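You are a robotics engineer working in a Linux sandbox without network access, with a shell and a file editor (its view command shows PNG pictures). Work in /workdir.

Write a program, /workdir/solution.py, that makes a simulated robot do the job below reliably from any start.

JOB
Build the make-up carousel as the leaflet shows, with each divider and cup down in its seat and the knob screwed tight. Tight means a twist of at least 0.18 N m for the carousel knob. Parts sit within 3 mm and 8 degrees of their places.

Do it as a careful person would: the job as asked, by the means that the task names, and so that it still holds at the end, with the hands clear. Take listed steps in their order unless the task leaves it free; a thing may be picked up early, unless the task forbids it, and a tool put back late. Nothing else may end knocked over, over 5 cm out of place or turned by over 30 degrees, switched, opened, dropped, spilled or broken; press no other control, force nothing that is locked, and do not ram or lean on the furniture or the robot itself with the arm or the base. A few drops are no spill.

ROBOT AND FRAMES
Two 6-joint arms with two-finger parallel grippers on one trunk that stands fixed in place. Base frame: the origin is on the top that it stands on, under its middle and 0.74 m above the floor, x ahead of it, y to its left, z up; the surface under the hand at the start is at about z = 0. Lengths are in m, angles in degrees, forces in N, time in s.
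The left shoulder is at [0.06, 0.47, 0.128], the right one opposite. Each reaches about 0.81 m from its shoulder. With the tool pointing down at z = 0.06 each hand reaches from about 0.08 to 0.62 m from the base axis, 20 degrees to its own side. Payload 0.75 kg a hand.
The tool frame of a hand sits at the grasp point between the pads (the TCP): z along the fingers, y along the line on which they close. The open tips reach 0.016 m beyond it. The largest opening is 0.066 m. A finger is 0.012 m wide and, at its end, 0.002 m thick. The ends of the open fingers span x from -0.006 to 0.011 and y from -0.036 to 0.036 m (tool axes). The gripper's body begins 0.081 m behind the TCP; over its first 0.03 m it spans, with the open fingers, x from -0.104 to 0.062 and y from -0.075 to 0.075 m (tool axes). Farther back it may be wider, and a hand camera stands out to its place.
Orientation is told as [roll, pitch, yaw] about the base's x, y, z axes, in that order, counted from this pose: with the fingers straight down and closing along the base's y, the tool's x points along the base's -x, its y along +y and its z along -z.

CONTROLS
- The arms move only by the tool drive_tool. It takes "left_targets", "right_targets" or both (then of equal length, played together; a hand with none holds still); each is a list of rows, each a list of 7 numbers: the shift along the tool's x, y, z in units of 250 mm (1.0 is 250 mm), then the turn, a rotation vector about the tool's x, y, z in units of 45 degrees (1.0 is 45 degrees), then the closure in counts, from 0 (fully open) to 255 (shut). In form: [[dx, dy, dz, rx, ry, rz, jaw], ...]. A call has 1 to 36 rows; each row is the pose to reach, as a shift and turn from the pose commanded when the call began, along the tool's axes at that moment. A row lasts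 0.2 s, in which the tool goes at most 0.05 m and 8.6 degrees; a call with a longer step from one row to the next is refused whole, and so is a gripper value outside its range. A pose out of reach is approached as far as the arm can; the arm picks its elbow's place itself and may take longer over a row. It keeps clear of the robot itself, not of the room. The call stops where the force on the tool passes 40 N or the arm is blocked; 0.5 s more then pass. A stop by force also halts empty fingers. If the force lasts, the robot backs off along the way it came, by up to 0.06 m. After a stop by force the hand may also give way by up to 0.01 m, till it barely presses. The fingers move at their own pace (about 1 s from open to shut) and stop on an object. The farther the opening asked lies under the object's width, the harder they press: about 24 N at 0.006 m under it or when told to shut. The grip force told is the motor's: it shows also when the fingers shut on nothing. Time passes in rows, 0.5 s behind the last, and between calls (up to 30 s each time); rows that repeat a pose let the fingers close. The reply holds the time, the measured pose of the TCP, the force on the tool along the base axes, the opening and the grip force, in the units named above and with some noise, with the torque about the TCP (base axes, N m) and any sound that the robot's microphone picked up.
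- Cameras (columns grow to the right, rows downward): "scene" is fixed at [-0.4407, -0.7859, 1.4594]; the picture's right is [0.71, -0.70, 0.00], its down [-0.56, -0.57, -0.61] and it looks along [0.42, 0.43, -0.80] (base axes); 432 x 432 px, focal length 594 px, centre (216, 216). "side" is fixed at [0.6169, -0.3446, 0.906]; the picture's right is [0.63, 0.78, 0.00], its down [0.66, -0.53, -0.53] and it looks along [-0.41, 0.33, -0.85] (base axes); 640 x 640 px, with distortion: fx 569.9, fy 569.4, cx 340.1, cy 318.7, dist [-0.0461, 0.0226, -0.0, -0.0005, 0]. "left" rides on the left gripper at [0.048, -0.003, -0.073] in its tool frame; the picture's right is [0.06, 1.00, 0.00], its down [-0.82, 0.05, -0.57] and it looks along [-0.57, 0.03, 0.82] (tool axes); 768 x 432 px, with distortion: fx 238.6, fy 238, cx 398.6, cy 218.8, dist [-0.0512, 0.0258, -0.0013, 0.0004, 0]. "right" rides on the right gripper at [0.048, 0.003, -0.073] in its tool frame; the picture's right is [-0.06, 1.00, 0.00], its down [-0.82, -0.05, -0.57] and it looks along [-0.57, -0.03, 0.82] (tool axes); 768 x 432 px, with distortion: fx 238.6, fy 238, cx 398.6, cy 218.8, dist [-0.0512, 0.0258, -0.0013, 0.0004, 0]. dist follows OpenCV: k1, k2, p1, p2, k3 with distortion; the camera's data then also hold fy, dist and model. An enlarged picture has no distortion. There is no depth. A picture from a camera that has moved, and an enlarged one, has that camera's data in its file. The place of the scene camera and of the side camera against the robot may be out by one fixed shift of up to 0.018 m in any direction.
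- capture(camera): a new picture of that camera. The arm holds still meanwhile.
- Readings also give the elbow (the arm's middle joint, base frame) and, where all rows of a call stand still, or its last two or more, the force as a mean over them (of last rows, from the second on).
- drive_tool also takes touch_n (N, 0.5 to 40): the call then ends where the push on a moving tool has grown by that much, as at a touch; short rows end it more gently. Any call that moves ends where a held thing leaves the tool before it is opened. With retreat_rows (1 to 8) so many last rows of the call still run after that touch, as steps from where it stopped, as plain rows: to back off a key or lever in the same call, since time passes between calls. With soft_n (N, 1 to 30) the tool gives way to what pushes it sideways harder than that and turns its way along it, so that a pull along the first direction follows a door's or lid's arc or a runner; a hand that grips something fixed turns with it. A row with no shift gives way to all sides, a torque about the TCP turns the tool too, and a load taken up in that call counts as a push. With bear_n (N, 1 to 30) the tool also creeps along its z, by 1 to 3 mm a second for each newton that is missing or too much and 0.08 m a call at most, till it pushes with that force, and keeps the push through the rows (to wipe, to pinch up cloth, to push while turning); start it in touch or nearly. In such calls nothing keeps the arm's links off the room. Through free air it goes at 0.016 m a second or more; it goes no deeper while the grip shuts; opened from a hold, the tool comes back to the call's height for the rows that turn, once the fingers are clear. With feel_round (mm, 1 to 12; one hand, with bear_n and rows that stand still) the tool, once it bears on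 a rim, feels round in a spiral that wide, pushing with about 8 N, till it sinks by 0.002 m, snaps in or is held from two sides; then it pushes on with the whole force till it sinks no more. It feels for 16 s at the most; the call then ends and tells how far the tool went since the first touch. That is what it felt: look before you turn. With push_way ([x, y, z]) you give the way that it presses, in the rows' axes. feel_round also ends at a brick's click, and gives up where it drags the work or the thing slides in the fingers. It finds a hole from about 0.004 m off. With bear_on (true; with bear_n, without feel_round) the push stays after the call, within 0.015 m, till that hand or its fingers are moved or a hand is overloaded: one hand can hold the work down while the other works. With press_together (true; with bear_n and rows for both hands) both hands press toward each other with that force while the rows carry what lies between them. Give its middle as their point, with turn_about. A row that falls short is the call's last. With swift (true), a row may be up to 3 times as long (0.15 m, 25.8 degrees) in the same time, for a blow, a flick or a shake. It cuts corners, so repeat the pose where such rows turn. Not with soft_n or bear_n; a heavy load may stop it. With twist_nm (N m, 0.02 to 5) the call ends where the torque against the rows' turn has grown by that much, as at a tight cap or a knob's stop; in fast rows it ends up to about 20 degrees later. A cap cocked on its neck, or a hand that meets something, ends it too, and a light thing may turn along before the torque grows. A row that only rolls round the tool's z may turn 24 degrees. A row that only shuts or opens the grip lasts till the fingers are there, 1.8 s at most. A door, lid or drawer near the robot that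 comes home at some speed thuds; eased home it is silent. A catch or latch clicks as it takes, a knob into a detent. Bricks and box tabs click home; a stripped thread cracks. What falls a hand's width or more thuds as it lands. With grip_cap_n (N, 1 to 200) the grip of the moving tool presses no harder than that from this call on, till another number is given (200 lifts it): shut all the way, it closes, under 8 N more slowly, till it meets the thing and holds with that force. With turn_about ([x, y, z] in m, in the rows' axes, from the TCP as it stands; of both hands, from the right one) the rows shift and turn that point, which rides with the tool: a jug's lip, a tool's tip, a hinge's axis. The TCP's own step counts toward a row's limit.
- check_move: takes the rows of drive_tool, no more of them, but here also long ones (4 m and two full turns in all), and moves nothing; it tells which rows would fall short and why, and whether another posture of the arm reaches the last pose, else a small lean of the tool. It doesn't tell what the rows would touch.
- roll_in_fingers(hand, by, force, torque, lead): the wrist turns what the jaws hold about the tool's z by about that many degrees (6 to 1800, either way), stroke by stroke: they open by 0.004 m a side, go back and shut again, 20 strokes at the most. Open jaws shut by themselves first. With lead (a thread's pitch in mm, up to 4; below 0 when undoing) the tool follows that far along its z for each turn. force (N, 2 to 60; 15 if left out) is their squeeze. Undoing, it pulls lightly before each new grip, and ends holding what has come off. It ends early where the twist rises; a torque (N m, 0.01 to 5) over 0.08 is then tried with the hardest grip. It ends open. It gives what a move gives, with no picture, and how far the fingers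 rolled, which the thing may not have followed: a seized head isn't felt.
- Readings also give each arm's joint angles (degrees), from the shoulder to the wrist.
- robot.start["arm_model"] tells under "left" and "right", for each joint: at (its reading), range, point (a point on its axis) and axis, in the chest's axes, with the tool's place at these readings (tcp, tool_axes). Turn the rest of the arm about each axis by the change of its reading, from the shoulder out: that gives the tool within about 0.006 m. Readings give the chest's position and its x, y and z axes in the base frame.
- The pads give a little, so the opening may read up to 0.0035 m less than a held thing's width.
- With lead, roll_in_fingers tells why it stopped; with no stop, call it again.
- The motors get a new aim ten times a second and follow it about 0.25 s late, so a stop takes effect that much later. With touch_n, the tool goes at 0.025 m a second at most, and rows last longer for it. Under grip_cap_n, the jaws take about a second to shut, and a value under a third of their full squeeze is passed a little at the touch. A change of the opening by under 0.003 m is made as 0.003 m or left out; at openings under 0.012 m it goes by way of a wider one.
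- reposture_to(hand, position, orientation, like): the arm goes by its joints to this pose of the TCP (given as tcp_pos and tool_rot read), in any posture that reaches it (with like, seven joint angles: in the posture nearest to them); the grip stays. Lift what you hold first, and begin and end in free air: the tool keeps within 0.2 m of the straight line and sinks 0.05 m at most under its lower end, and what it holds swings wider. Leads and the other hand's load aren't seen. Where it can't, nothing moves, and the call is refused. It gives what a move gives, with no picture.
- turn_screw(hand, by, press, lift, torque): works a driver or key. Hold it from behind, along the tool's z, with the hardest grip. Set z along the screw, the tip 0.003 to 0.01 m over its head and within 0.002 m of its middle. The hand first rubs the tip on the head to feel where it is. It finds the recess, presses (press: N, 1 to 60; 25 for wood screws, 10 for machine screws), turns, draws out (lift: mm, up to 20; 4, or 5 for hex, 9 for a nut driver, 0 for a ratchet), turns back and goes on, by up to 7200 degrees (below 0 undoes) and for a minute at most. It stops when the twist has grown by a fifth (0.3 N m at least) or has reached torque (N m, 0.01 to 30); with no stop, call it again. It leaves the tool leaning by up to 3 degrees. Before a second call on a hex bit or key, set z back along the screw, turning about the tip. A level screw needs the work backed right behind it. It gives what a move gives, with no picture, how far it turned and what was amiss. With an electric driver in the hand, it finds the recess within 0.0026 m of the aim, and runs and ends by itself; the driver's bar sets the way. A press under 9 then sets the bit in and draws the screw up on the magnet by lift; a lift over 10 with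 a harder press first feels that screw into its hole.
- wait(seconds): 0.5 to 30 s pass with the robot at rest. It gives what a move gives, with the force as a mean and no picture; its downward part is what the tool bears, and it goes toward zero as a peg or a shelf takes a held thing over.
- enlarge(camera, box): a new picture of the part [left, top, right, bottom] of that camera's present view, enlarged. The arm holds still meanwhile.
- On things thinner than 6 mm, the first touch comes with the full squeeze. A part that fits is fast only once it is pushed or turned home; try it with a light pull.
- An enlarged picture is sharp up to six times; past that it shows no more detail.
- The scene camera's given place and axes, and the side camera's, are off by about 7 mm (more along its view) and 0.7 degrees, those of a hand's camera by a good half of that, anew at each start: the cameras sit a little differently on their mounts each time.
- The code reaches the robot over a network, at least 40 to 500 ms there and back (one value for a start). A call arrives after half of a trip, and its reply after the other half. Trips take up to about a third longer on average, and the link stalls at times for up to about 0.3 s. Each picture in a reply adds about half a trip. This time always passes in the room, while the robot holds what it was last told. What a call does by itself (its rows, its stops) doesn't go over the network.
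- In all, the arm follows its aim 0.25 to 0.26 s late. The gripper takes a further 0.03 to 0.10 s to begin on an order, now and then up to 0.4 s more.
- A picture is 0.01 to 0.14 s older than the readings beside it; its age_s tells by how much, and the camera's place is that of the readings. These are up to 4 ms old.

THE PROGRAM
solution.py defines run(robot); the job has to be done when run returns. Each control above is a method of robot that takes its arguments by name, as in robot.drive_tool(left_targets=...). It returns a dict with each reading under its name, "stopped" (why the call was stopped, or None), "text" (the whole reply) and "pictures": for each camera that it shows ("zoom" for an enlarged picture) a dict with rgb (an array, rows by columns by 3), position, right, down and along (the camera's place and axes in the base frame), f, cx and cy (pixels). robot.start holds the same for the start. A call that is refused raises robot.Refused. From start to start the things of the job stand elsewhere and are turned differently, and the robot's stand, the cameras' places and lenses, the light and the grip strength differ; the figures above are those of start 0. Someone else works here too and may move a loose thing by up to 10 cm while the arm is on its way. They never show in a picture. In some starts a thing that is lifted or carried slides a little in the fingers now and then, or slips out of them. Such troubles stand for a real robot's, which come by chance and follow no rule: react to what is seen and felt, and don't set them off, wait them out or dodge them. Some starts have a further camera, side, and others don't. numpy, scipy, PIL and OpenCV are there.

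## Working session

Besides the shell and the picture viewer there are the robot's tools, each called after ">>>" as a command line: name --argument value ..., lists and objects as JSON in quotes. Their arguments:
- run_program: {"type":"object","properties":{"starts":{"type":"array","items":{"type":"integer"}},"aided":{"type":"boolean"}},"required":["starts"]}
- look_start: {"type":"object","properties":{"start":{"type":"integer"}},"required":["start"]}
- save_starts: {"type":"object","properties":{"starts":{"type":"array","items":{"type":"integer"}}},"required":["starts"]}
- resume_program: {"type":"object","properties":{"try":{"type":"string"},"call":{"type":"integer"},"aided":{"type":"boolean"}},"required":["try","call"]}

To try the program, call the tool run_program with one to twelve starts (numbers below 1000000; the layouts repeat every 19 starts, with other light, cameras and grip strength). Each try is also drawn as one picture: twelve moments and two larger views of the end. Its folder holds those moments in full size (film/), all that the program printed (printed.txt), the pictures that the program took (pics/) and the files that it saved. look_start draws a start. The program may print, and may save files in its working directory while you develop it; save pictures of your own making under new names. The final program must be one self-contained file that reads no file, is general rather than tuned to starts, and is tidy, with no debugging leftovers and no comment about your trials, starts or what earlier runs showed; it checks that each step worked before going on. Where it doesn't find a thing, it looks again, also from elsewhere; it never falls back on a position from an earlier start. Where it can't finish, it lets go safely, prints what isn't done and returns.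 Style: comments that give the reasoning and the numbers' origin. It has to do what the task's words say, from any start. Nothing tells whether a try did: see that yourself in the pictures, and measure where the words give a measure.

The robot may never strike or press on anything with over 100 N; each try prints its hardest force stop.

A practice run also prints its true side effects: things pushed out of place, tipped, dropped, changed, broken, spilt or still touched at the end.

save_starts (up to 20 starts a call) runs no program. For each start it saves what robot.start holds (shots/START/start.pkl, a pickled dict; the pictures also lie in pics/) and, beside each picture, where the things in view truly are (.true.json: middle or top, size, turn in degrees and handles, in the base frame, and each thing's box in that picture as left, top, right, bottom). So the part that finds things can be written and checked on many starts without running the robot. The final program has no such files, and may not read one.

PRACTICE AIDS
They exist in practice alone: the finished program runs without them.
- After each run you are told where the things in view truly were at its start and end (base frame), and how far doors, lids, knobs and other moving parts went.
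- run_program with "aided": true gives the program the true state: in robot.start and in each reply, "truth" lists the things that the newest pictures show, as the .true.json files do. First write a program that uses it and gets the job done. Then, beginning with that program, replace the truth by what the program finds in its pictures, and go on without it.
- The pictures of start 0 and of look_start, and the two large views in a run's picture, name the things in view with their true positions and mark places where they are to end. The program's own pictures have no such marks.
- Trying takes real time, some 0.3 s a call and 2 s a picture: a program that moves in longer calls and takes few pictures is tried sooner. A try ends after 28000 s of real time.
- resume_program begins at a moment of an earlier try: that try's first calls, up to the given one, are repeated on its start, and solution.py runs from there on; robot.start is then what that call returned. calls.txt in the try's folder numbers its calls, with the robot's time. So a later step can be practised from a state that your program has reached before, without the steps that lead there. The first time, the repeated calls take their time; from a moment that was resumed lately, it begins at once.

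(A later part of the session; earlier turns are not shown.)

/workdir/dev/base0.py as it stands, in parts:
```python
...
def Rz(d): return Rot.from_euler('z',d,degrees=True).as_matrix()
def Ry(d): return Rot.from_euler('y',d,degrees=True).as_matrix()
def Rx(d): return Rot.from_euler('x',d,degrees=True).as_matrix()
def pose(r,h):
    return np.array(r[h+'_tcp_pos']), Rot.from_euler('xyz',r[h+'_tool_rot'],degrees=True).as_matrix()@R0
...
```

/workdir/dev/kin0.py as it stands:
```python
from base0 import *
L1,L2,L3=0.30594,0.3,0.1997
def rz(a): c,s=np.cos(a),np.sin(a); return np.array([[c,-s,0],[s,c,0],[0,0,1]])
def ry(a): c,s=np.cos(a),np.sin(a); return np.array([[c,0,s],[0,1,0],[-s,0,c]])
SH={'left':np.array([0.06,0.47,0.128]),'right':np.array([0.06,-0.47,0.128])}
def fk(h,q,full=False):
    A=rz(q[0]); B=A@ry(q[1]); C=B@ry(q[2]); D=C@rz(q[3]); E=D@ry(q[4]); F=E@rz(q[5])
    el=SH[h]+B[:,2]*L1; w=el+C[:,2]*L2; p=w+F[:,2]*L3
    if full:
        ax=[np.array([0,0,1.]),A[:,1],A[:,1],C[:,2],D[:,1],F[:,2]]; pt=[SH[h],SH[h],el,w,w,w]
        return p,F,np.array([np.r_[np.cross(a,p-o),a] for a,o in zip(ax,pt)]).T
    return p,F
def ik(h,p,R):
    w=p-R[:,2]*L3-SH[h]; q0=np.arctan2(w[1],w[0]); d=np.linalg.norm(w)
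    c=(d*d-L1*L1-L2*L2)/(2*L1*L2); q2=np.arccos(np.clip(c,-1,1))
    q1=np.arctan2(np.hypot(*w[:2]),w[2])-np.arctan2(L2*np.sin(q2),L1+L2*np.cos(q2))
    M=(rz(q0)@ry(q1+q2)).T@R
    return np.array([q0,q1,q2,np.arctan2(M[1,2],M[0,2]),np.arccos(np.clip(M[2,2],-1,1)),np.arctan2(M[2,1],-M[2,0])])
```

>>> run_program --starts '[0]'

```text
start 0: the program ran to its end; ended at 195 s after 194 calls; force stops 0; side effects: none; picture: runs/005_start0/film.png
truly, at the start (base frame, m): carousel foot middle [0.33, 0.024, 0.026], turned -95.0 degrees; glide ring middle [0.259, 0.141, 0.011], turned -18.0 degrees; turntable tray middle [0.391, 0.27, 0.079], turned -87.0 degrees; carousel divider middle [0.231, 0.373, 0.035], turned 3.0 degrees; carousel divider middle [0.233, 0.324, 0.035], turned 3.0 degrees; carousel divider middle [0.235, 0.274, 0.035], turned 3.0 degrees; carousel divider middle [0.238, 0.224, 0.035], turned 3.0 degrees; carousel sleeve middle [0.275, -0.087, 0.023], turned -70.0 degrees; cup tray middle [0.408, -0.257, 0.016], turned -90.0 degrees; brush cup middle [0.181, -0.156, 0.027], turned 139.0 degrees; brush cup middle [0.258, -0.153, 0.029], turned -70.0 degrees; brush cup middle [0.221, -0.249, 0.029], turned 169.0 degrees; brush cup middle [0.225, -0.377, 0.023], turned 96.0 degrees; carousel sleeve middle [0.422, -0.15, 0.023], turned 131.0 degrees; ring dish middle [0.471, -0.064, 0.013], turned -179.0 degrees; carousel knob middle [0.482, 0.049, 0.016], turned 162.0 degrees
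truly, at the end (base frame, m): carousel foot middle [0.33, 0.024, 0.026], turned -95.0 degrees; glide ring middle [0.259, 0.141, 0.011], turned -18.0 degrees; turntable tray middle [0.391, 0.27, 0.079], turned -87.0 degrees; carousel divider middle [0.231, 0.373, 0.035], turned 3.0 degrees; carousel divider middle [0.233, 0.324, 0.035], turned 3.0 degrees; carousel divider middle [0.235, 0.274, 0.035], turned 3.0 degrees; carousel divider middle [0.238, 0.224, 0.035], turned 3.0 degrees; carousel sleeve middle [0.275, -0.087, 0.023], turned -70.0 degrees; cup tray middle [0.408, -0.257, 0.016], turned -90.0 degrees; brush cup middle [0.181, -0.156, 0.027], turned 139.0 degrees; brush cup middle [0.258, -0.153, 0.029], turned -70.0 degrees; brush cup middle [0.221, -0.249, 0.029], turned 169.0 degrees; brush cup middle [0.225, -0.377, 0.023], turned 96.0 degrees; carousel sleeve middle [0.422, -0.15, 0.023], turned 131.0 degrees; ring dish middle [0.471, -0.064, 0.013], turned -179.0 degrees; carousel knob middle [0.482, 0.049, 0.016], turned 162.0 degrees
```

```bash
cd /workdir; cat > dev/fit0.py <<'E'
from kin0 import *
from scipy.optimize import least_squares
MM=1e-3
class Model:
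    def __init__(s): s.P=[];s.T=[];s.O=[];s.tag=[];s.cyl=[];s.solid=[]
    def add(s,P,T,O,tag):
        n=len(P); s.P.append(P*MM); s.T.append(np.broadcast_to(T,(n,3))); s.O.append(np.broadcast_to(O,(n,3))); s.tag+= [tag]*n
    def circle(s,r,z,out,tag,c=(0,0),n=60):
        a=(np.arange(n)+.5)/n*2*np.pi; u=np.c_[np.cos(a),np.sin(a),0*a]
        s.add(u*r+[c[0],c[1],z],np.c_[-u[:,1],u[:,0],0*a],u*out,tag)
    def line(s,a,b,out,tag,n=10):
        a=np.array(a,float);b=np.array(b,float);t=((np.arange(n)+.5)/n)[:,None]
        s.add(a+(b-a)*t,(b-a)/np.linalg.norm(b-a),np.array(out,float),tag)
    def square(s,h,z,out,tag,n=8,fr=.75):
        for k in range(4):
            R=rz(k*np.pi/2); s.line(R@[h,-h*fr,z],R@[h,h*fr,z],R@[out,0,0],tag,n)
    def sil(s,r,z0,z1,tag,c=(0,0),n=10): s.cyl.append((r*MM,z0*MM,z1*MM,np.array(c)*MM,n,tag))
    def tube(s,ri,ro,z0,z1,c=(0,0)): s.solid.append(('t',np.array(c)*MM,ri*MM,ro*MM,z0*MM,z1*MM))
    def box(s,hx,hy,z0,z1,c=(0,0),hole=0): s.solid.append(('b',np.array(c)*MM,hole*MM,np.array([hx,hy])*MM,z0*MM,z1*MM))
    def samples(s,eye):
        P=list(s.P);T=list(s.T);O=list(s.O);tag=list(s.tag)
        for r,z0,z1,c,n,tg in s.cyl:
            d=eye[:2]-c; b=np.arctan2(d[1],d[0]); w=np.arccos(min(1,r/np.linalg.norm(d)))
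            for a in(b+w,b-w):
                u=np.array([np.cos(a),np.sin(a),0]); z=z0+(z1-z0)*(np.arange(n)+.5)/n
                P.append(np.r_[c,0]+u*r+z[:,None]*[0,0,1]); T.append(np.tile([0,0,1.],(n,1))); O.append(np.tile(u,(n,1))); tag+=[tg]*n
        return np.vstack(P),np.vstack(T),np.vstack(O),np.array(tag)
    def hidden(s,P,eye,eps=0.25e-3):
        D=eye-P; D=np.where(abs(D)<1e-9,1e-9,D); hid=np.zeros(len(P),bool)
        def slab(o,d,lo,hi): a=(lo-o)/d;b=(hi-o)/d; return np.minimum(a,b),np.maximum(a,b)
        def disc(o,d,r):
            A=(d*d).sum(1);B=(o*d).sum(1);C=(o*o).sum(1)-r*r;q=B*B-A*C; sq=np.sqrt(np.maximum(q,0))
            return np.where(q>0,(-B-sq)/A,np.inf),np.where(q>0,(-B+sq)/A,-np.inf)
        def rect(o,d,h): a,b=slab(o,d,-h,h); return a.max(1),b.min(1)
        for k,c,ri,ro,z0,z1 in s.solid:
            f=disc if k=='t' else rect; o=P[:,:2]-c
            a,b=f(o,D[:,:2],ro-eps); za,zb=slab(P[:,2],D[:,2],z0+eps,z1-eps)
            a=np.maximum(np.maximum(a,za),0); b=np.minimum(np.minimum(b,zb),1); hit=a<b
            if ri>0:
                ha,hb=f(o,D[:,:2],ri+eps); hit&=~((ha<=a)&(hb>=b))
            hid|=hit
        return hid
def cam_project(pic,X):
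    x=X[:,0]/X[:,2];y=X[:,1]/X[:,2]
    if 'dist' in pic:
        k1,k2,p1,p2,k3=pic['dist']; r2=x*x+y*y; g=1+k1*r2+k2*r2*r2+k3*r2**3
        x,y=x*g+2*p1*x*y+p2*(r2+2*x*x),y*g+p1*(r2+2*y*y)+2*p2*x*y
    return np.c_[pic['f']*x+pic['cx'],pic.get('fy',pic['f'])*y+pic['cy']]-0.5
def camT(pic):
    R=np.c_[pic['right'],pic['down'],pic['along']]; u,_,v=np.linalg.svd(R); return H(pic['position'],u@v)
def H(p,R=np.eye(3)):
    T=np.eye(4);T[:3,:3]=R;T[:3,3]=p;return T
inv=np.linalg.inv
def ap(T,P): return P@T[:3,:3].T+T[:3,3]
def ex(v): return H(v[:3],Rot.from_rotvec(v[3:]).as_matrix())
def lg(T): return np.r_[T[:3,3],Rot.from_matrix(T[:3,:3]).as_rotvec()]
def feat(pic):
    if 'feat' not in pic:
        im=cv2.GaussianBlur(pic['rgb'].astype(np.float32),(0,0),0.7); l=np.log(im+12)
        pic['feat']=np.dstack([l.mean(2),2*(l[...,0]-l[...,1]),1.5*(l[...,2]-l[...,1])]).astype(np.float32)
    return pic['feat']
def match(pic,m,T,rng):
    eye=inv(T)[:3,3]; P,Tn,O,tag=m.samples(eye)
    u=cam_project(pic,ap(T,P)); t=cam_project(pic,ap(T,P+Tn*1e-4))-u; t/=np.linalg.norm(t,axis=1)[:,None]
    n=np.c_[-t[:,1],t[:,0]]; o=cam_project(pic,ap(T,P+O*1e-4))-u; n*=np.where((n*o).sum(1)<0,-1,1)[:,None]
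    F=feat(pic); h,w=F.shape[:2]
    ok=~m.hidden(P,eye)&(u[:,0]>3)&(u[:,0]<w-4)&(u[:,1]>3)&(u[:,1]<h-4)
    s=np.arange(-rng-1,rng+1.01,0.5); prof=0
    for k in(-2,-1,0,1,2):
        X=(u[:,None]+s[None,:,None]*n[:,None]+k*t[:,None]).astype(np.float32)
        prof=prof+cv2.remap(F,X[...,0],X[...,1],cv2.INTER_LINEAR,borderMode=cv2.BORDER_REPLICATE)/5
    g=prof[:,2:]-prof[:,:-2]; s=s[1:-1]
    top=np.array([x.startswith('+') for x in tag])
    gl=np.where(top[:,None],np.maximum(-g[...,0],0),abs(g[...,0]))
    G=np.sqrt(gl**2+g[...,1]**2+g[...,2]**2)
    pk=np.zeros_like(G); pk[:,1:-1]=G[:,1:-1]*((G[:,1:-1]>=G[:,2:])&(G[:,1:-1]>G[:,:-2]))
    i=(np.sqrt(pk)*np.exp(-.5*(s/rng*1.3)**2)).argmax(1).clip(1,len(s)-2); r=np.arange(len(i))
    a,b,c=G[r,i-1],G[r,i],G[r,i+1]; d=s[i]+0.5*np.clip(0.5*(a-c)/np.minimum(a-2*b+c,-1e-9),-1,1)
    ok2=ok&(pk[r,i]>0.02)
    return dict(idx=np.flatnonzero(ok2),u=(u+d[:,None]*n)[ok2],n=n[ok2],w=np.minimum(b[ok2]/0.06,1),tag=tag[ok2],vis=ok,all=u,P=P[ok2],d=d[ok2])
def fit(pic,m,T,rngs=(20,12,8,5,3,2,2)):
    for rng in rngs:
        M=match(pic,m,T,rng)
        f=lambda v:((cam_project(pic,ap(T@ex(v),M['P']))-M['u'])*M['n']).sum(1)*M['w']
        v=least_squares(f,np.zeros(6),loss='cauchy',f_scale=rng/4,x_scale=[1e-3]*3+[1e-2]*3).x; T=T@ex(v)
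    return T,M
def draw(pic,m,T,sc=2):
    im=cv2.resize(pic['rgb'][:,:,::-1],None,fx=sc,fy=sc,interpolation=cv2.INTER_CUBIC); M=match(pic,m,T,2)
    for u in M['all'][M['vis']]: cv2.circle(im,tuple(np.round(((u+.5)*sc-.5)*16).astype(int)),20,(0,255,0),-1,cv2.LINE_AA,4)
    return im
G=dict(tt=dict(ri=83,rh=14,fl=3,hr=14,hh=30,ph=6,pt=132,g=2.5,g2=5,gh=12,sr=3),
 foot=dict(h=9,pr=5.5,pt=3.5,pz=48),ring=dict(hi=7),
 tray=dict(ri=72,rh=10,fl=3,sc=50,so=19,si=17,sh=13,ho=11,hi=6.5),
 sleeve=dict(hi=6.5,ch=7.5,cz=33),dish=dict(ri=26,rh=8,ho=11,hi=6.5,fl=3),cup=dict(ri=14),knob=dict(nr=10,nz=14,hz=26),div=dict(hx=31.5,hy=2))
def make(name,g):
    m=Model()
    if name=='tt':
        m.circle(85,g['rh'],1,'+ro',n=120); m.circle(g['ri'],g['rh'],-1,'+ri',n=120); m.circle(85,0,1,'bot',n=60); m.circle(g['ri'],g['fl'],1,'fl',n=60)
        m.circle(g['hr'],g['hh'],1,'+hub',n=40); m.sil(g['hr'],g['gh'],g['hh'],'hubs',n=6)
        for k in range(4):
            R=rz(k*np.pi/2)
            for sg in(1,-1):
                m.line(R@[17,sg*g['g'],g['gh']],R@[80,sg*g['g'],g['gh']],R@[0,-sg,0],'+g',12); m.line(R@[17,sg*g['g2'],g['gh']],R@[80,sg*g['g2'],g['gh']],R@[0,sg,0],'+g2',12)
                c=(R@[48,sg*(g['g']+g['g2'])/2,0])[:2]; hs=abs(R@[35,(g['g2']-g['g'])/2,0])[:2]; m.box(*hs,0,g['gh'],c)
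            m.line(R@[g['ph'],g['ph'],g['hh']+3],R@[g['ph'],g['ph'],g['pt']-5],R@[1,1,0],'post',20)
        m.sil(g['sr'],g['pt']+1,144,'stud',n=8); m.circle(g.get('st',2),146,1,'tip',n=16); m.square(g.get('pc',4.5),g['pt'],1,'+ptop',4); m.square(g['ph'],g['hh'],1,'pbot',4)
        m.tube(g['ri'],85,0,g['rh']); m.tube(0,85,0,g['fl']); m.tube(0,g['hr'],0,g['hh']); m.box(g['ph'],g['ph'],0,g['pt']-2); m.tube(0,g['sr'],0,145)
    if name=='foot':
        m.circle(68,g['h'],1,'+top',n=120); m.circle(68,0,1,'bot',n=60); m.sil(g['pr'],g['h']+5,g['pz'],'pin'); m.circle(g['pt'],51,1,'tip',n=20)
        m.tube(0,68,0,g['h']); m.tube(0,g['pr'],0,g['pz'])
    if name=='ring':
        m.circle(21,9,1,'top'); m.circle(21,0,1,'bot'); m.circle(g['hi'],9,-1,'hole',n=30); m.tube(g['hi']-1,21,0,9)
    if name=='tray':
        m.circle(74,g['rh'],1,'+ro',n=120); m.circle(g['ri'],g['rh'],-1,'+ri',n=120); m.circle(74,0,1,'bot',n=60); m.circle(g['ri'],g['fl'],1,'fl',n=60)
        m.tube(g['ri'],74,0,g['rh']); m.tube(0,74,0,g['fl'])
        for k in range(4):
            c=(rz(k*np.pi/2+np.pi/4)@[g['sc'],0,0])[:2]; m.circle(g['so'],g['sh'],1,'+so',c,30); m.circle(g['si'],g['sh'],-1,'+si',c,30); m.tube(g['si'],g['so'],0,g['sh'],c)
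        m.square(g['ho'],20,1,'+ho'); m.square(g['hi'],20,-1,'+hi'); m.box(g['ho'],g['ho'],0,20,hole=g['hi'])
    if name=='sleeve':
        m.square(11,34,1,'+top',12); m.square(11,0,1,'bot'); m.square(g['hi'],g['cz'],-1,'+hi'); m.square(g['ch'],34,-1,'+ch'); m.box(11,11,0,34,hole=g['ch']-.5)
        for k in range(4): R=rz(k*np.pi/2); e=g.get('e',10.6); m.line(R@[e,e,2],R@[e,e,32],R@[1,1,0],'side')
    if name=='dish':
        m.circle(28,g['rh'],1,'+ro'); m.circle(g['ri'],g['rh'],-1,'+ri'); m.circle(28,0,1,'bot'); m.tube(g['ri'],28,0,g['rh']); m.tube(0,28,0,g['fl']); m.circle(g['ri'],g['fl'],1,'fl')
        m.square(g['ho'],16,1,'+ho'); m.square(g['hi'],16,-1,'+hi'); m.box(g['ho'],g['ho'],0,16,hole=g['hi'])
    if name=='cup':
        m.circle(16,46,1,'+ro'); m.circle(g['ri'],46,-1,'+ri'); m.circle(g.get('rb',16),0,1,'bot'); m.sil(16,3,44,'side',n=20); m.tube(g['ri'],16,0,46)
    if name=='knob':
        m.circle(15,g['hz'],1,'top'); m.circle(g['nr'],0,1,'bot',n=40); m.circle(15,g['nz'],1,'under'); m.sil(15,g['nz'],g['hz'],'side'); m.sil(g['nr'],0,g['nz']-2,'neck'); m.tube(0,15,g['nz'],g['hz']); m.tube(0,g['nr'],0,g['nz']); m.tube(0,10,0,g['hz']+3)
    if name=='div':
        a,b=g['hx'],g['hy']
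        for sg in(1,-1):
            m.line([-a+6,sg*b,58],[a-6,sg*b,58],[0,sg,0],'+top',20)
            for sx in(1,-1): m.line([sx*a,sg*b,4],[sx*a,sg*b,52],[sx,0,0],'side',12)
        m.box(a,b,0,58)
    return m
E
cd dev; cat > t1.py <<'E'
from fit0 import *
np.set_printoptions(precision=4,suppress=True,linewidth=200)
D=pickle.load(open('../runs/004_start0/pics.pkl','rb'))
TT=H([0.391,0.27,0.006],Rz(-87)); FT=H([0.33,0.024,0]); 
# turntable first: a search over camera turns gives the start
out=[]
def coarse(pic,m,T):
    best=[]
    for yaw in(-6,-3,0,3,6):
      for dx in (-6,-3,0,3,6):
        for dy in (-6,-3,0,3,6):
            Tk=H([0,0,0],Rx(dx)@Ry(dy)@Rz(yaw))@T; M=match(pic,m,Tk,8); best.append((M['w'].sum(),Tk))
    best.sort(key=lambda x:-x[0]); res=[]
    for _,Tk in best[:6]:
        Tk,M=fit(pic,m,Tk,(12,8,5,3,2)); res.append(((M['w']*(abs(M['d'])<1)).sum(),Tk))
    return max(res,key=lambda x:x[0])
for i in(0,2):
    z=D[i][3]; m=make('tt',G['tt']); T0=inv(camT(z))@TT
    s,T=coarse(z,m,T0); print(s,lg(TT@inv(T)@inv(camT(z))))
    out.append(draw(z,m,T))
cv2.imwrite('../pics/o.png',np.vstack(out))
E
time python3 t1.py
```

```text
425.82056 [ 0.0187 -0.0426  0.0311 -0.0507  0.0519  0.0933]
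423.02676 [ 0.0161 -0.0368  0.0475 -0.0747  0.0665  0.0701]
real	0m2.983s
user	0m2.881s
sys	0m0.193s
```

View /workdir/pics/o.png

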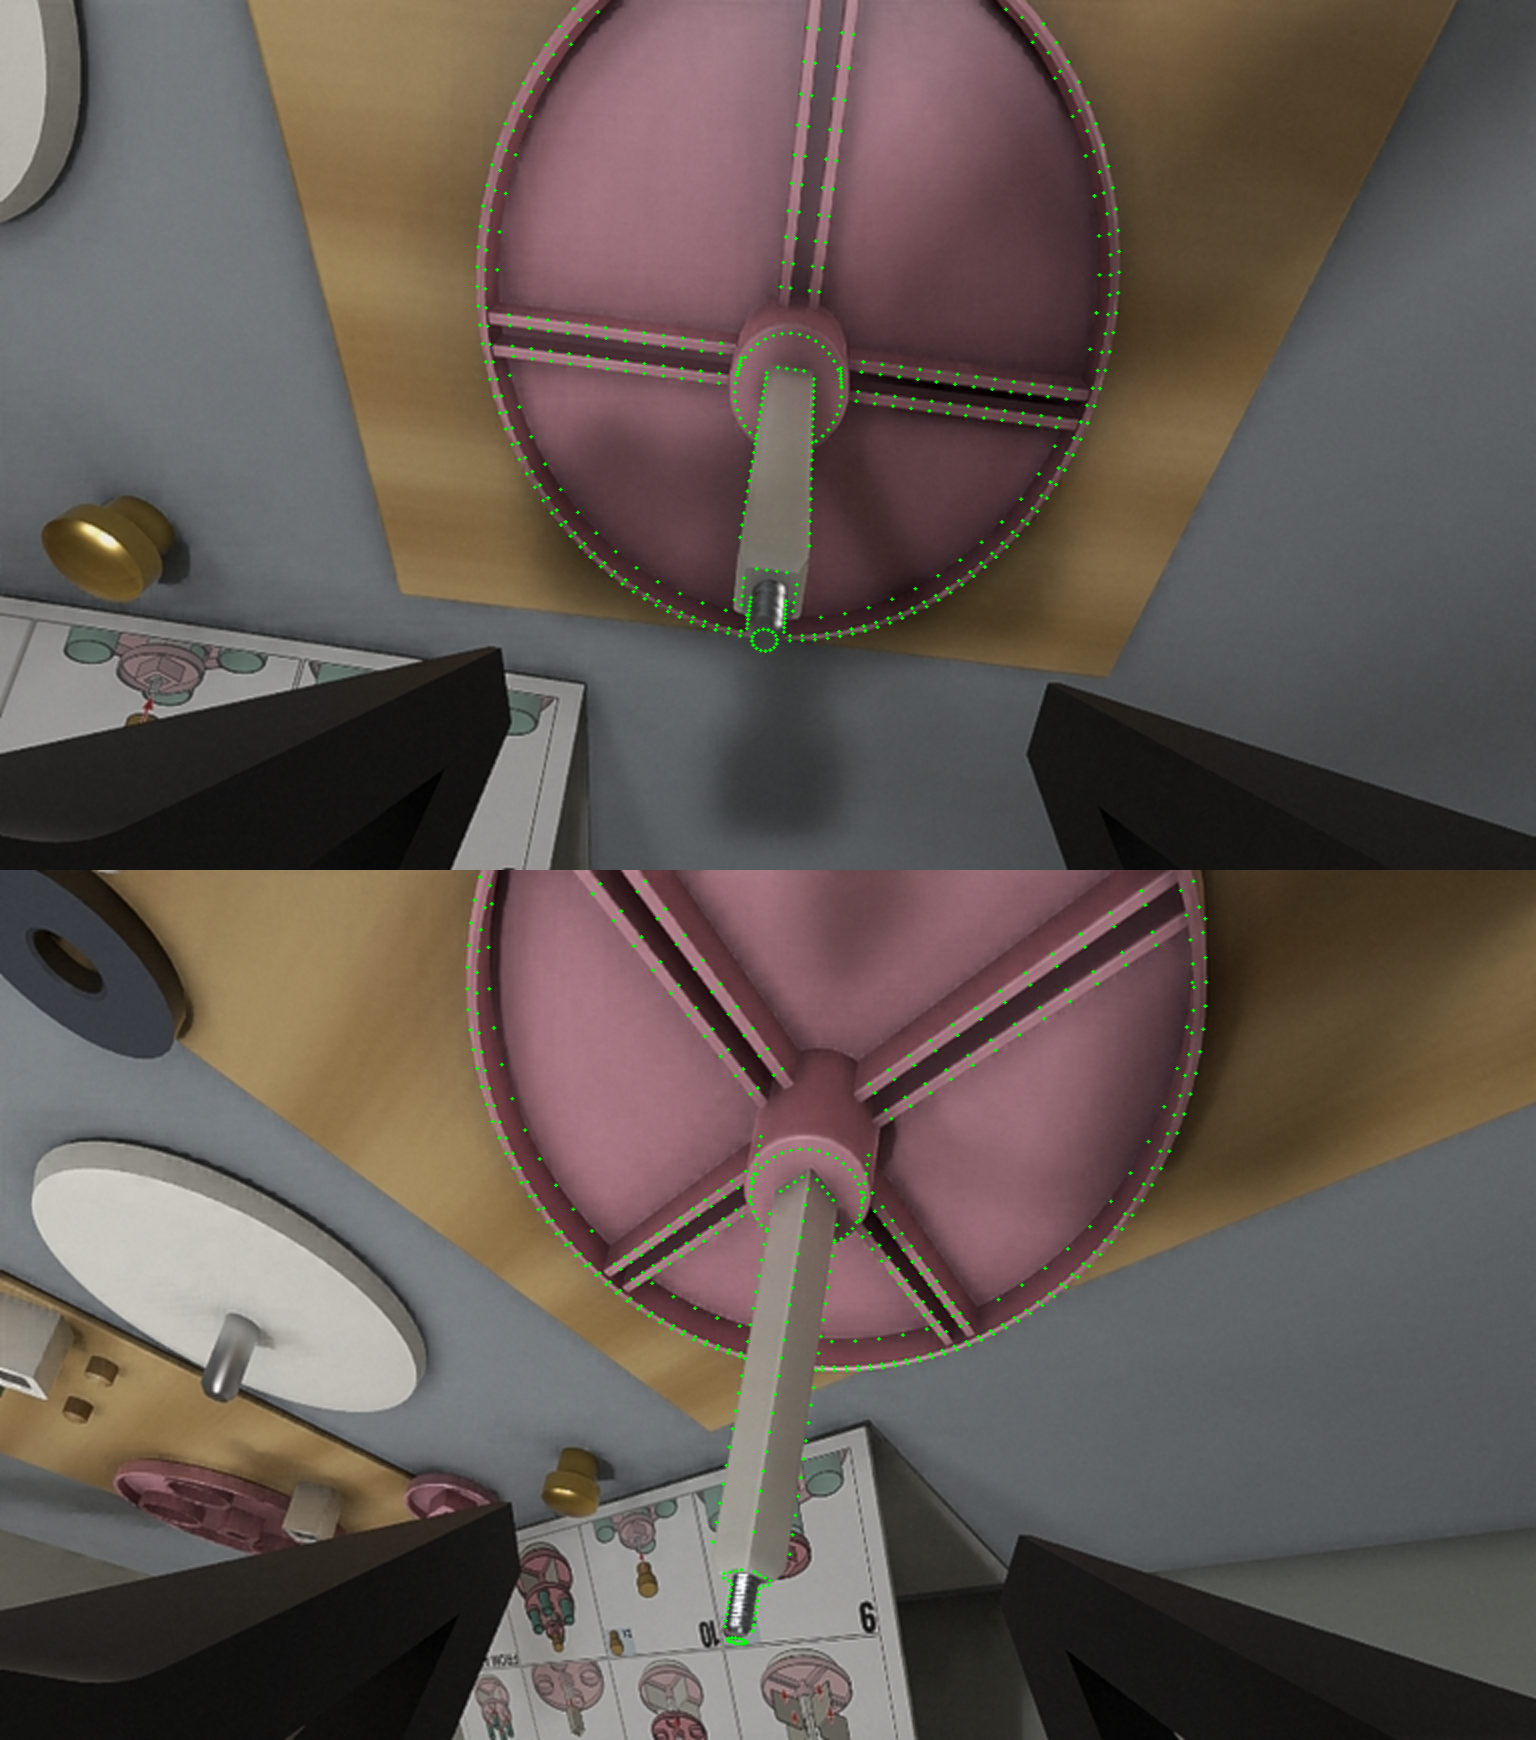

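```bash
cd /workdir/dev; cat >> fit0.py <<'E'
def coarse(pic,m,T,span=(-6,-3,0,3,6),yaws=None,rng=8,top=6):
    best=[]
    for yaw in (span if yaws is None else yaws):
      for dx in span:
        for dy in span:
            Tk=H([0,0,0],Rx(dx)@Ry(dy)@Rz(yaw))@T; M=match(pic,m,Tk,rng); best.append((M['w'].sum(),Tk))
    best.sort(key=lambda x:-x[0]); res=[]
    for _,Tk in best[:top]:
        try: Tk,M=fit(pic,m,Tk,(int(rng*1.5),rng,5,3,2)); res.append(((M['w']*(abs(M['d'])<1)).sum(),Tk))
        except Exception as e: pass
    return max(res,key=lambda x:x[0])
def bundle(name,g,views,keys,rngs=(8,6,4,3,2,2),skip=()):
    g=dict(g); Ts=[T for _,T in views]
    for rng in rngs:
        m=make(name,g); Ms=[match(p,m,T,rng) for (p,_),T in zip(views,Ts)]
        # gauss-newton with reweighting
        for it in range(4):
            n=len(keys); rows=[];res=[]
            mods=[make(name,g)]+[make(name,{**g,k:g[k]+0.01}) for k in keys]
            A=np.zeros((n+6*len(Ts),)*2);b=np.zeros(len(A)); allr=[]
            for i,((p,_),T,M) in enumerate(zip(views,Ts,Ms)):
                eye=inv(T)[:3,3]
                def r(mod,T): return ((cam_project(p,ap(T,mod.samples(eye)[0][M['idx']]))-M['u'])*M['n']).sum(1)
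                r0=r(mods[0],T); J=np.array([(r(mm,T)-r0)/0.01 for mm in mods[1:]]+[(r(mods[0],T@ex(np.eye(6)[k]*1e-5))-r0)/1e-5 for k in range(6)]).T
                w=M['w']**2/(1+(r0/(rng/4))**2)*~np.isin(M['tag'],skip); ix=np.r_[:n,n+6*i:n+6*i+6]
                A[np.ix_(ix,ix)]+=J.T@(J*w[:,None]); b[ix]+=J.T@(w*r0); allr.append(r0)
            A+=np.diag(np.r_[np.ones(n)*0.3,np.ones(len(A)-n)]); x=-np.linalg.solve(A,b)
            for k,d in zip(keys,x): g[k]+=d
            Ts=[T@ex(x[n+6*i:n+6*i+6]) for i,T in enumerate(Ts)]
    sd=np.sqrt(np.diag(inv(A)))[:n]*0.5
    print(name,{k:f'{g[k]:.2f}±{s:.2f}' for k,s in zip(keys,sd)},'mad',np.median(abs(np.concatenate(allr))))
    return g,Ts
E
cat > t2.py <<'E'
from fit0 import *
np.set_printoptions(precision=2,suppress=True,linewidth=200)
D=pickle.load(open('../runs/005_start0/hyst.pkl','rb'))
D4=pickle.load(open('../runs/004_start0/pics.pkl','rb'))
TT=H([0.391,0.27,0.006],Rz(-87))
m=make('tt',G['tt']); views=[]
for z in(D4[0][3],D4[2][3],D[0][3]):
    s,T=coarse(z,m,inv(camT(z))@TT); views.append((z,T))
g=dict(G['tt'],st=2,pc=4.5)
g,Ts=bundle('tt',g,views,list(g))
m=make('tt',g); err=TT@inv(Ts[2])@inv(camT(D[0][3]))
mount=None;out=[]
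for j,q,r,z in D:
    T,M=fit(z,m,inv(err@camT(z))@TT,(6,4,2,2)); err=TT@inv(T)@inv(camT(z))
    p,R=pose(r,'left'); qm=ik('left',p,R)
    if mount is None: mount=inv(H(p,R))@camT(z)
    Tt=TT@inv(T)@inv(mount); qt=ik('left',Tt[:3,3],Tt[:3,:3])
    out.append((j,q,qm,qt))
    if len(out)%1==0: print(j,'%.2f'%np.degrees(q[j]),np.degrees(qm-q),np.degrees(qt-qm))
E
time python3 t2.py
```

```text
tt {'ri': '82.71±0.03', 'rh': '16.18±0.12', 'fl': '4.13±0.14', 'hr': '15.89±0.03', 'hh': '30.41±0.12', 'ph': '5.82±0.02', 'pt': '135.22±0.14', 'g': '2.39±0.02', 'g2': '5.25±0.02', 'gh': '14.43±0.10', 'sr': '2.83±0.03', 'st': '1.95±0.05', 'pc': '2.78±0.08'} mad 0.1223238134933469
0 -29.66 [-0.28 -0.35 -0.15 -0.35  0.2   0.18] [ 1.68  0.81 -0.94 -3.56  1.43 -2.91]
0 -29.41 [-0.18 -0.4   0.04 -0.4  -0.14  0.07] [ 1.62  0.86 -1.07 -3.56  1.71 -2.77]
0 -29.16 [-0.1  -0.39  0.02 -0.52 -0.03  0.34] [ 1.65  0.84 -0.99 -3.57  1.59 -2.77]
0 -28.91 [-0.32 -0.33 -0.01 -0.55  0.04  0.2 ] [ 1.87  0.88 -0.97 -3.56  1.56 -2.73]
0 -29.16 [ 0.08 -0.25  0.02 -0.49  0.03 -0.15] [ 1.63  0.8  -0.97 -3.51  1.57 -2.79]
0 -29.41 [-0.03 -0.2  -0.02 -0.26 -0.28 -0.24] [ 1.64  0.77 -0.92 -3.51  1.53 -2.77]
0 -29.66 [ 0.18 -0.22  0.07 -0.28 -0.35  0.  ] [ 1.67  0.8  -0.98 -3.62  1.61 -2.69]
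0 -29.91 [ 0.04 -0.22  0.09 -0.32 -0.18 -0.32] [ 1.66  0.83 -1.02 -3.57  1.61 -2.67]
0 -30.16 [ 0.25 -0.17  0.04 -0.45  0.22 -0.01] [ 1.6   0.79 -0.97 -3.52  1.63 -2.79]
0 -30.41 [-0.06 -0.21  0.07 -0.06  0.24 -0.3 ] [ 1.64  0.85 -1.01 -3.6   1.61 -2.67]
0 -30.66 [ 0.19 -0.19  0.04 -0.35  0.24 -0.03] [ 1.62  0.85 -1.   -3.53  1.61 -2.73]
0 -30.91 [ 0.29 -0.21  0.11 -0.38  0.2   0.03] [ 1.63  0.89 -1.07 -3.51  1.64 -2.79]
0 -30.66 [ 0.07 -0.2   0.08 -0.55  0.23  0.42] [ 1.6   0.88 -1.05 -3.48  1.61 -2.86]
0 -30.41 [-0.1  -0.2   0.07 -0.49  0.23  0.28] [ 1.66  0.87 -1.03 -3.59  1.6  -2.69]
0 -30.16 [ 0.01 -0.17  0.05 -0.64  0.23  0.42] [ 1.67  0.84 -1.01 -3.6   1.61 -2.72]
0 -29.91 [-0.23 -0.17  0.07 -0.3   0.21  0.05] [ 1.69  0.83 -1.03 -3.6   1.64 -2.64]
1 0.58 [-0.11 -0.58  0.26 -0.36 -0.15  0.2 ] [ 1.8   0.88 -1.07 -3.68  1.67 -2.45]
1 0.96 [ 0.12 -0.64  0.24 -0.48 -0.15  0.48] [ 1.68  0.93 -1.05 -3.64  1.67 -2.86]
1 1.33 [ 0.15 -0.76  0.27 -0.64 -0.13  0.41] [ 1.66  0.88 -1.06 -3.55  1.64 -2.68]
1 1.71 [ 0.2  -0.59  0.27 -0.66 -0.08  0.47] [ 1.63  0.93 -1.07 -3.57  1.66 -2.69]
1 1.33 [ 0.21 -0.08  0.17 -0.52  0.09  0.58] [ 1.62  0.8  -0.98 -3.48  1.58 -2.81]
1 0.96 [ 0.25  0.23  0.23 -0.85 -0.    0.72] [ 1.58  0.86 -1.06 -3.5   1.67 -2.82]
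1 0.58 [ 0.17  0.36  0.3  -0.62 -0.34  0.15] [ 1.67  0.88 -1.13 -3.62  1.73 -2.64]
1 0.21 [ 0.15  0.61  0.18 -0.54 -0.09  0.17] [ 1.68  0.81 -1.   -3.61  1.61 -2.67]
1 -0.17 [ 0.1   0.66  0.13 -0.51 -0.01  0.12] [ 1.72  0.8  -0.97 -3.63  1.55 -2.62]
1 -0.54 [ 0.17  0.47  0.17 -0.54 -0.08  0.19] [ 1.64  0.83 -0.98 -3.57  1.61 -2.72]
1 -0.92 [ 0.16  0.35  0.22 -0.54 -0.14  0.18] [ 1.65  0.76 -1.03 -3.56  1.68 -2.72]
1 -1.29 [ 0.14  0.52  0.18 -0.52  0.2   0.15] [ 1.67  0.83 -0.97 -3.58  1.54 -2.68]
1 -0.92 [ 0.17  0.08  0.22 -0.59  0.13  0.31] [ 1.65  0.85 -1.01 -3.51  1.61 -2.8 ]
1 -0.54 [ 0.19 -0.3   0.2  -0.73  0.15  0.41] [ 1.7   0.84 -0.98 -3.65  1.55 -2.64]
1 -0.17 [ 0.34 -0.67  0.2  -0.93  0.04  0.66] [ 1.62  0.83 -0.95 -3.51  1.51 -2.79]
1 0.21 [ 0.27 -0.53  0.25 -0.65  0.18  0.44] [ 1.71  0.83 -1.01 -3.66  1.66 -2.6 ]
2 100.33 [ 0.34 -0.51 -0.13 -0.86  0.17  0.7 ] [ 1.65  0.81 -0.97 -3.53  1.6  -2.72]
2 100.71 [ 0.35 -0.55 -0.24 -0.86  0.04  0.72] [ 1.65  0.86 -0.98 -3.56  1.59 -2.72]
2 101.08 [ 0.35 -0.39 -0.35 -0.86  0.01  0.72] [ 1.65  0.85 -0.95 -3.57  1.54 -2.71]
2 101.46 [ 0.36 -0.39 -0.36 -0.86 -0.05  0.73] [ 1.64  0.87 -1.03 -3.56  1.61 -2.74]
2 101.08 [ 0.34 -0.27  0.02 -0.73  0.03  0.64] [ 1.66  0.82 -0.97 -3.49  1.37 -2.63]
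2 100.71 [ 0.36 -0.25  0.39 -0.67 -0.19  0.72] [ 1.63  0.81 -0.96 -3.52  1.6  -2.74]
2 100.33 [ 0.35 -0.3   0.84 -1.03 -0.2   0.92] [ 1.66  0.87 -1.08 -3.61  1.67 -2.7 ]
2 99.96 [ 0.32 -0.31  0.82 -0.69 -0.11  0.32] [ 1.7   0.88 -1.06 -3.65  1.57 -2.55]
2 99.58 [ 0.34 -0.28  0.88 -0.63 -0.12  0.41] [ 1.67  0.85 -1.07 -3.63  1.61 -2.63]
2 99.21 [ 0.34 -0.24  0.59 -0.56  0.01  0.45] [ 1.67  0.81 -1.03 -3.57  1.64 -2.71]
2 98.83 [ 0.08 -0.27  0.76 -0.3   0.04  0.06] [ 1.63  0.87 -1.1  -3.5   1.64 -2.8 ]
2 98.46 [ 0.07 -0.26  0.85 -0.61 -0.09  0.15] [ 1.67  0.85 -1.15 -3.5   1.69 -2.64]
2 98.83 [ 0.09 -0.22  0.28 -0.56 -0.14  0.23] [ 1.66  0.82 -1.01 -3.56  1.64 -2.71]
2 99.21 [ 0.1  -0.24 -0.04 -0.56 -0.17  0.23] [ 1.65  0.84 -1.05 -3.55  1.73 -2.73]
2 99.58 [ 0.11 -0.22 -0.07 -0.56 -0.23  0.24] [ 1.65  0.83 -1.01 -3.58  1.63 -2.72]
2 99.96 [ 0.1  -0.21 -0.16 -0.56 -0.12  0.23] [ 1.67  0.82 -0.96 -3.61  1.57 -2.69]
3 0.70 [ 0.07 -0.23  0.05 -0.35 -0.23 -0.07] [ 1.7   0.84 -1.02 -3.67  1.64 -2.58]
3 1.45 [ 0.09 -0.21  0.05 -0.78 -0.14  0.02] [ 1.68  0.82 -0.97 -3.46  1.58 -2.68]
3 2.20 [ 0.05 -0.19  0.09 -0.44 -0.11 -0.37] [ 1.68  0.8  -0.98 -3.61  1.56 -2.63]
3 2.95 [ 0.08 -0.26  0.2  -0.71 -0.17  0.01] [ 1.65  0.86 -1.04 -3.55  1.63 -2.71]
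3 2.20 [ 0.11 -0.19  0.16 -0.61 -0.1   0.24] [ 1.61  0.8  -0.98 -3.65  1.55 -2.7 ]
3 1.45 [ 0.1  -0.23  0.24 -0.67 -0.22  0.43] [ 1.64  0.87 -1.06 -3.54  1.68 -2.76]
3 0.70 [ 0.1  -0.16  0.14 -0.24 -0.07 -0.11] [ 1.63  0.81 -0.95 -3.57  1.52 -2.72]
3 -0.05 [ 0.04 -0.16  0.13  0.01 -0.07 -0.25] [ 1.69  0.82 -0.95 -3.68  1.53 -2.57]
3 -0.80 [ 0.04 -0.15  0.14 -0.2  -0.1  -0.14] [ 1.68  0.81 -0.95 -3.95  1.55 -2.48]
3 -1.55 [ 0.08 -0.15  0.23 -0.49 -0.19  0.14] [ 1.65  0.83 -1.03 -3.55  1.63 -2.75]
3 -2.30 [ 0.13 -0.18  0.19 -0.47 -0.13  0.33] [ 1.59  0.86 -1.01 -3.48  1.6  -2.81]
3 -3.05 [ 0.08 -0.15  0.23 -0.33 -0.2   0.46] [ 1.64  0.85 -1.06 -3.57  1.68 -2.72]
3 -2.30 [ 0.09 -0.13  0.2  -1.01 -0.3   0.53] [ 1.69  0.81 -0.97 -3.58  1.61 -2.63]
3 -1.55 [ 0.07 -0.14  0.24 -0.91 -0.21  0.46] [ 1.73  0.83 -0.98 -3.65  1.58 -2.56]
3 -0.80 [ 0.23 -0.18  0.28 -0.89 -0.19  0.61] [ 1.66  0.87 -1.04 -3.6   1.66 -2.65]
3 -0.05 [ 0.29 -0.1   0.2  -1.08 -0.29  0.79] [ 1.62  0.78 -0.96 -3.51  1.59 -2.79]
4 55.58 [ 0.18 -0.16  0.28 -0.39 -0.47  0.48] [ 1.72  0.86 -1.05 -3.63  1.68 -2.58]
4 56.33 [ 0.28 -0.17  0.31 -0.59 -0.34  0.32] [ 1.62  0.87 -1.05 -3.5   1.66 -2.79]
4 57.08 [ 0.24 -0.14  0.28 -0.57 -0.29  0.26] [ 1.66  0.84 -1.02 -3.53  1.71 -2.74]
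4 57.83 [ 0.28 -0.14  0.24 -0.58 -0.59  0.29] [ 1.63  0.86 -1.   -3.52  1.72 -2.77]
4 57.08 [ 0.3  -0.19  0.32 -0.52 -0.08  0.38] [ 1.6   0.89 -1.06 -3.47  1.62 -2.87]
4 56.33 [ 0.25 -0.19  0.35 -0.38 -0.36  0.26] [ 1.65  0.9  -1.09 -3.59  1.65 -2.75]
4 55.58 [ 0.2  -0.17  0.34 -0.63  0.08  0.17] [ 1.69  0.89 -1.07 -3.49  1.42 -2.61]
4 54.83 [ 0.16 -0.09  0.24 -0.29  0.35  0.04] [ 1.7   0.81 -0.96 -3.65  1.53 -2.63]
4 54.08 [ 0.2  -0.09  0.3  -0.26  0.14 -0.03] [ 1.64  0.8  -1.03 -3.56  1.63 -2.69]
4 53.33 [ 0.15 -0.14  0.33 -0.24  0.01 -0.09] [ 1.69  0.86 -1.06 -3.6   1.67 -2.65]
4 52.58 [ 0.18 -0.14  0.29 -0.2   0.1  -0.16] [ 1.66  0.87 -1.06 -3.63  1.65 -2.63]
4 51.83 [ 0.17 -0.12  0.3  -0.31 -0.07  0.25] [ 1.65  0.85 -1.09 -3.9   1.68 -2.67]
4 52.58 [ 0.19 -0.1   0.27 -0.71 -0.62  0.34] [ 1.64  0.82 -1.02 -3.56  1.7  -2.72]
4 53.33 [ 0.19 -0.15  0.34 -0.69 -0.48  0.32] [ 1.65  0.87 -1.05 -3.61  1.64 -2.67]
4 54.08 [ 0.2  -0.06  0.3  -0.75 -0.39  0.44] [ 1.65  0.77 -1.   -3.6   1.64 -2.69]
4 54.83 [ 0.2  -0.09  0.3  -0.74 -0.3   0.42] [ 1.65  0.82 -1.02 -3.62  1.64 -2.66]
5 0.86 [ 0.25 -0.1   0.3  -0.83 -0.29  0.32] [ 1.6   0.83 -1.02 -3.52  1.62 -2.8 ]
5 1.61 [ 0.25 -0.08  0.28 -0.81 -0.29  0.37] [ 1.61  0.81 -1.   -3.54  1.61 -2.68]
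5 2.36 [ 0.25 -0.08  0.3  -0.8  -0.31  0.25] [ 1.62  0.82 -1.01 -3.55  1.63 -2.71]
5 3.11 [ 0.28 -0.09  0.35 -0.82 -0.36  0.17] [ 1.58  0.82 -1.02 -3.48  1.65 -2.68]
5 2.36 [ 0.22 -0.1   0.36 -0.61 -0.37  0.66] [ 1.64  0.82 -1.02 -3.59  1.64 -2.73]
5 1.61 [ 0.24 -0.1   0.33 -0.36 -0.32  0.2 ] [ 1.6   0.83 -1.02 -3.52  1.61 -2.82]
5 0.86 [ 0.2  -0.1   0.31 -0.35 -0.3   0.26] [ 1.59  0.85 -1.03 -3.55  1.62 -2.86]
5 0.11 [ 0.15 -0.1   0.28 -0.27 -0.28  0.21] [ 1.63  0.83 -1.   -3.66  1.6  -2.71]
5 -0.64 [ 0.16 -0.12  0.31 -0.35 -0.29  0.28] [ 1.62  0.86 -1.04 -3.64  1.64 -2.74]
5 -1.39 [ 0.15 -0.1   0.33 -0.47 -0.34  0.46] [ 1.63  0.83 -1.05 -3.58  1.69 -2.96]
5 -2.14 [ 0.19 -0.07  0.26 -0.57 -0.22  0.57] [ 1.59  0.8  -1.   -3.49  1.6  -2.85]
5 -2.89 [ 0.14 -0.08  0.25 -0.29 -0.22  0.03] [ 1.64  0.8  -1.   -3.6   1.6  -2.74]
5 -2.14 [ 0.14 -0.07  0.22 -0.32 -0.2  -0.42] [ 1.63  0.8  -1.   -3.57  1.59 -2.75]
5 -1.39 [ 0.13 -0.1   0.27 -0.32 -0.29 -0.1 ] [ 1.63  0.83 -1.04 -3.61  1.69 -2.73]
5 -0.64 [ 0.15 -0.1   0.29 -0.54 -0.29  0.29] [ 1.61  0.83 -1.04 -3.54  1.67 -2.81]
5 0.11 [ 0.16 -0.1   0.3  -0.58 -0.31 -0.15] [ 1.59  0.81 -1.02 -3.49  1.67 -2.82]
real	0m10.011s
user	0m9.113s
sys	0m1.083s
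```

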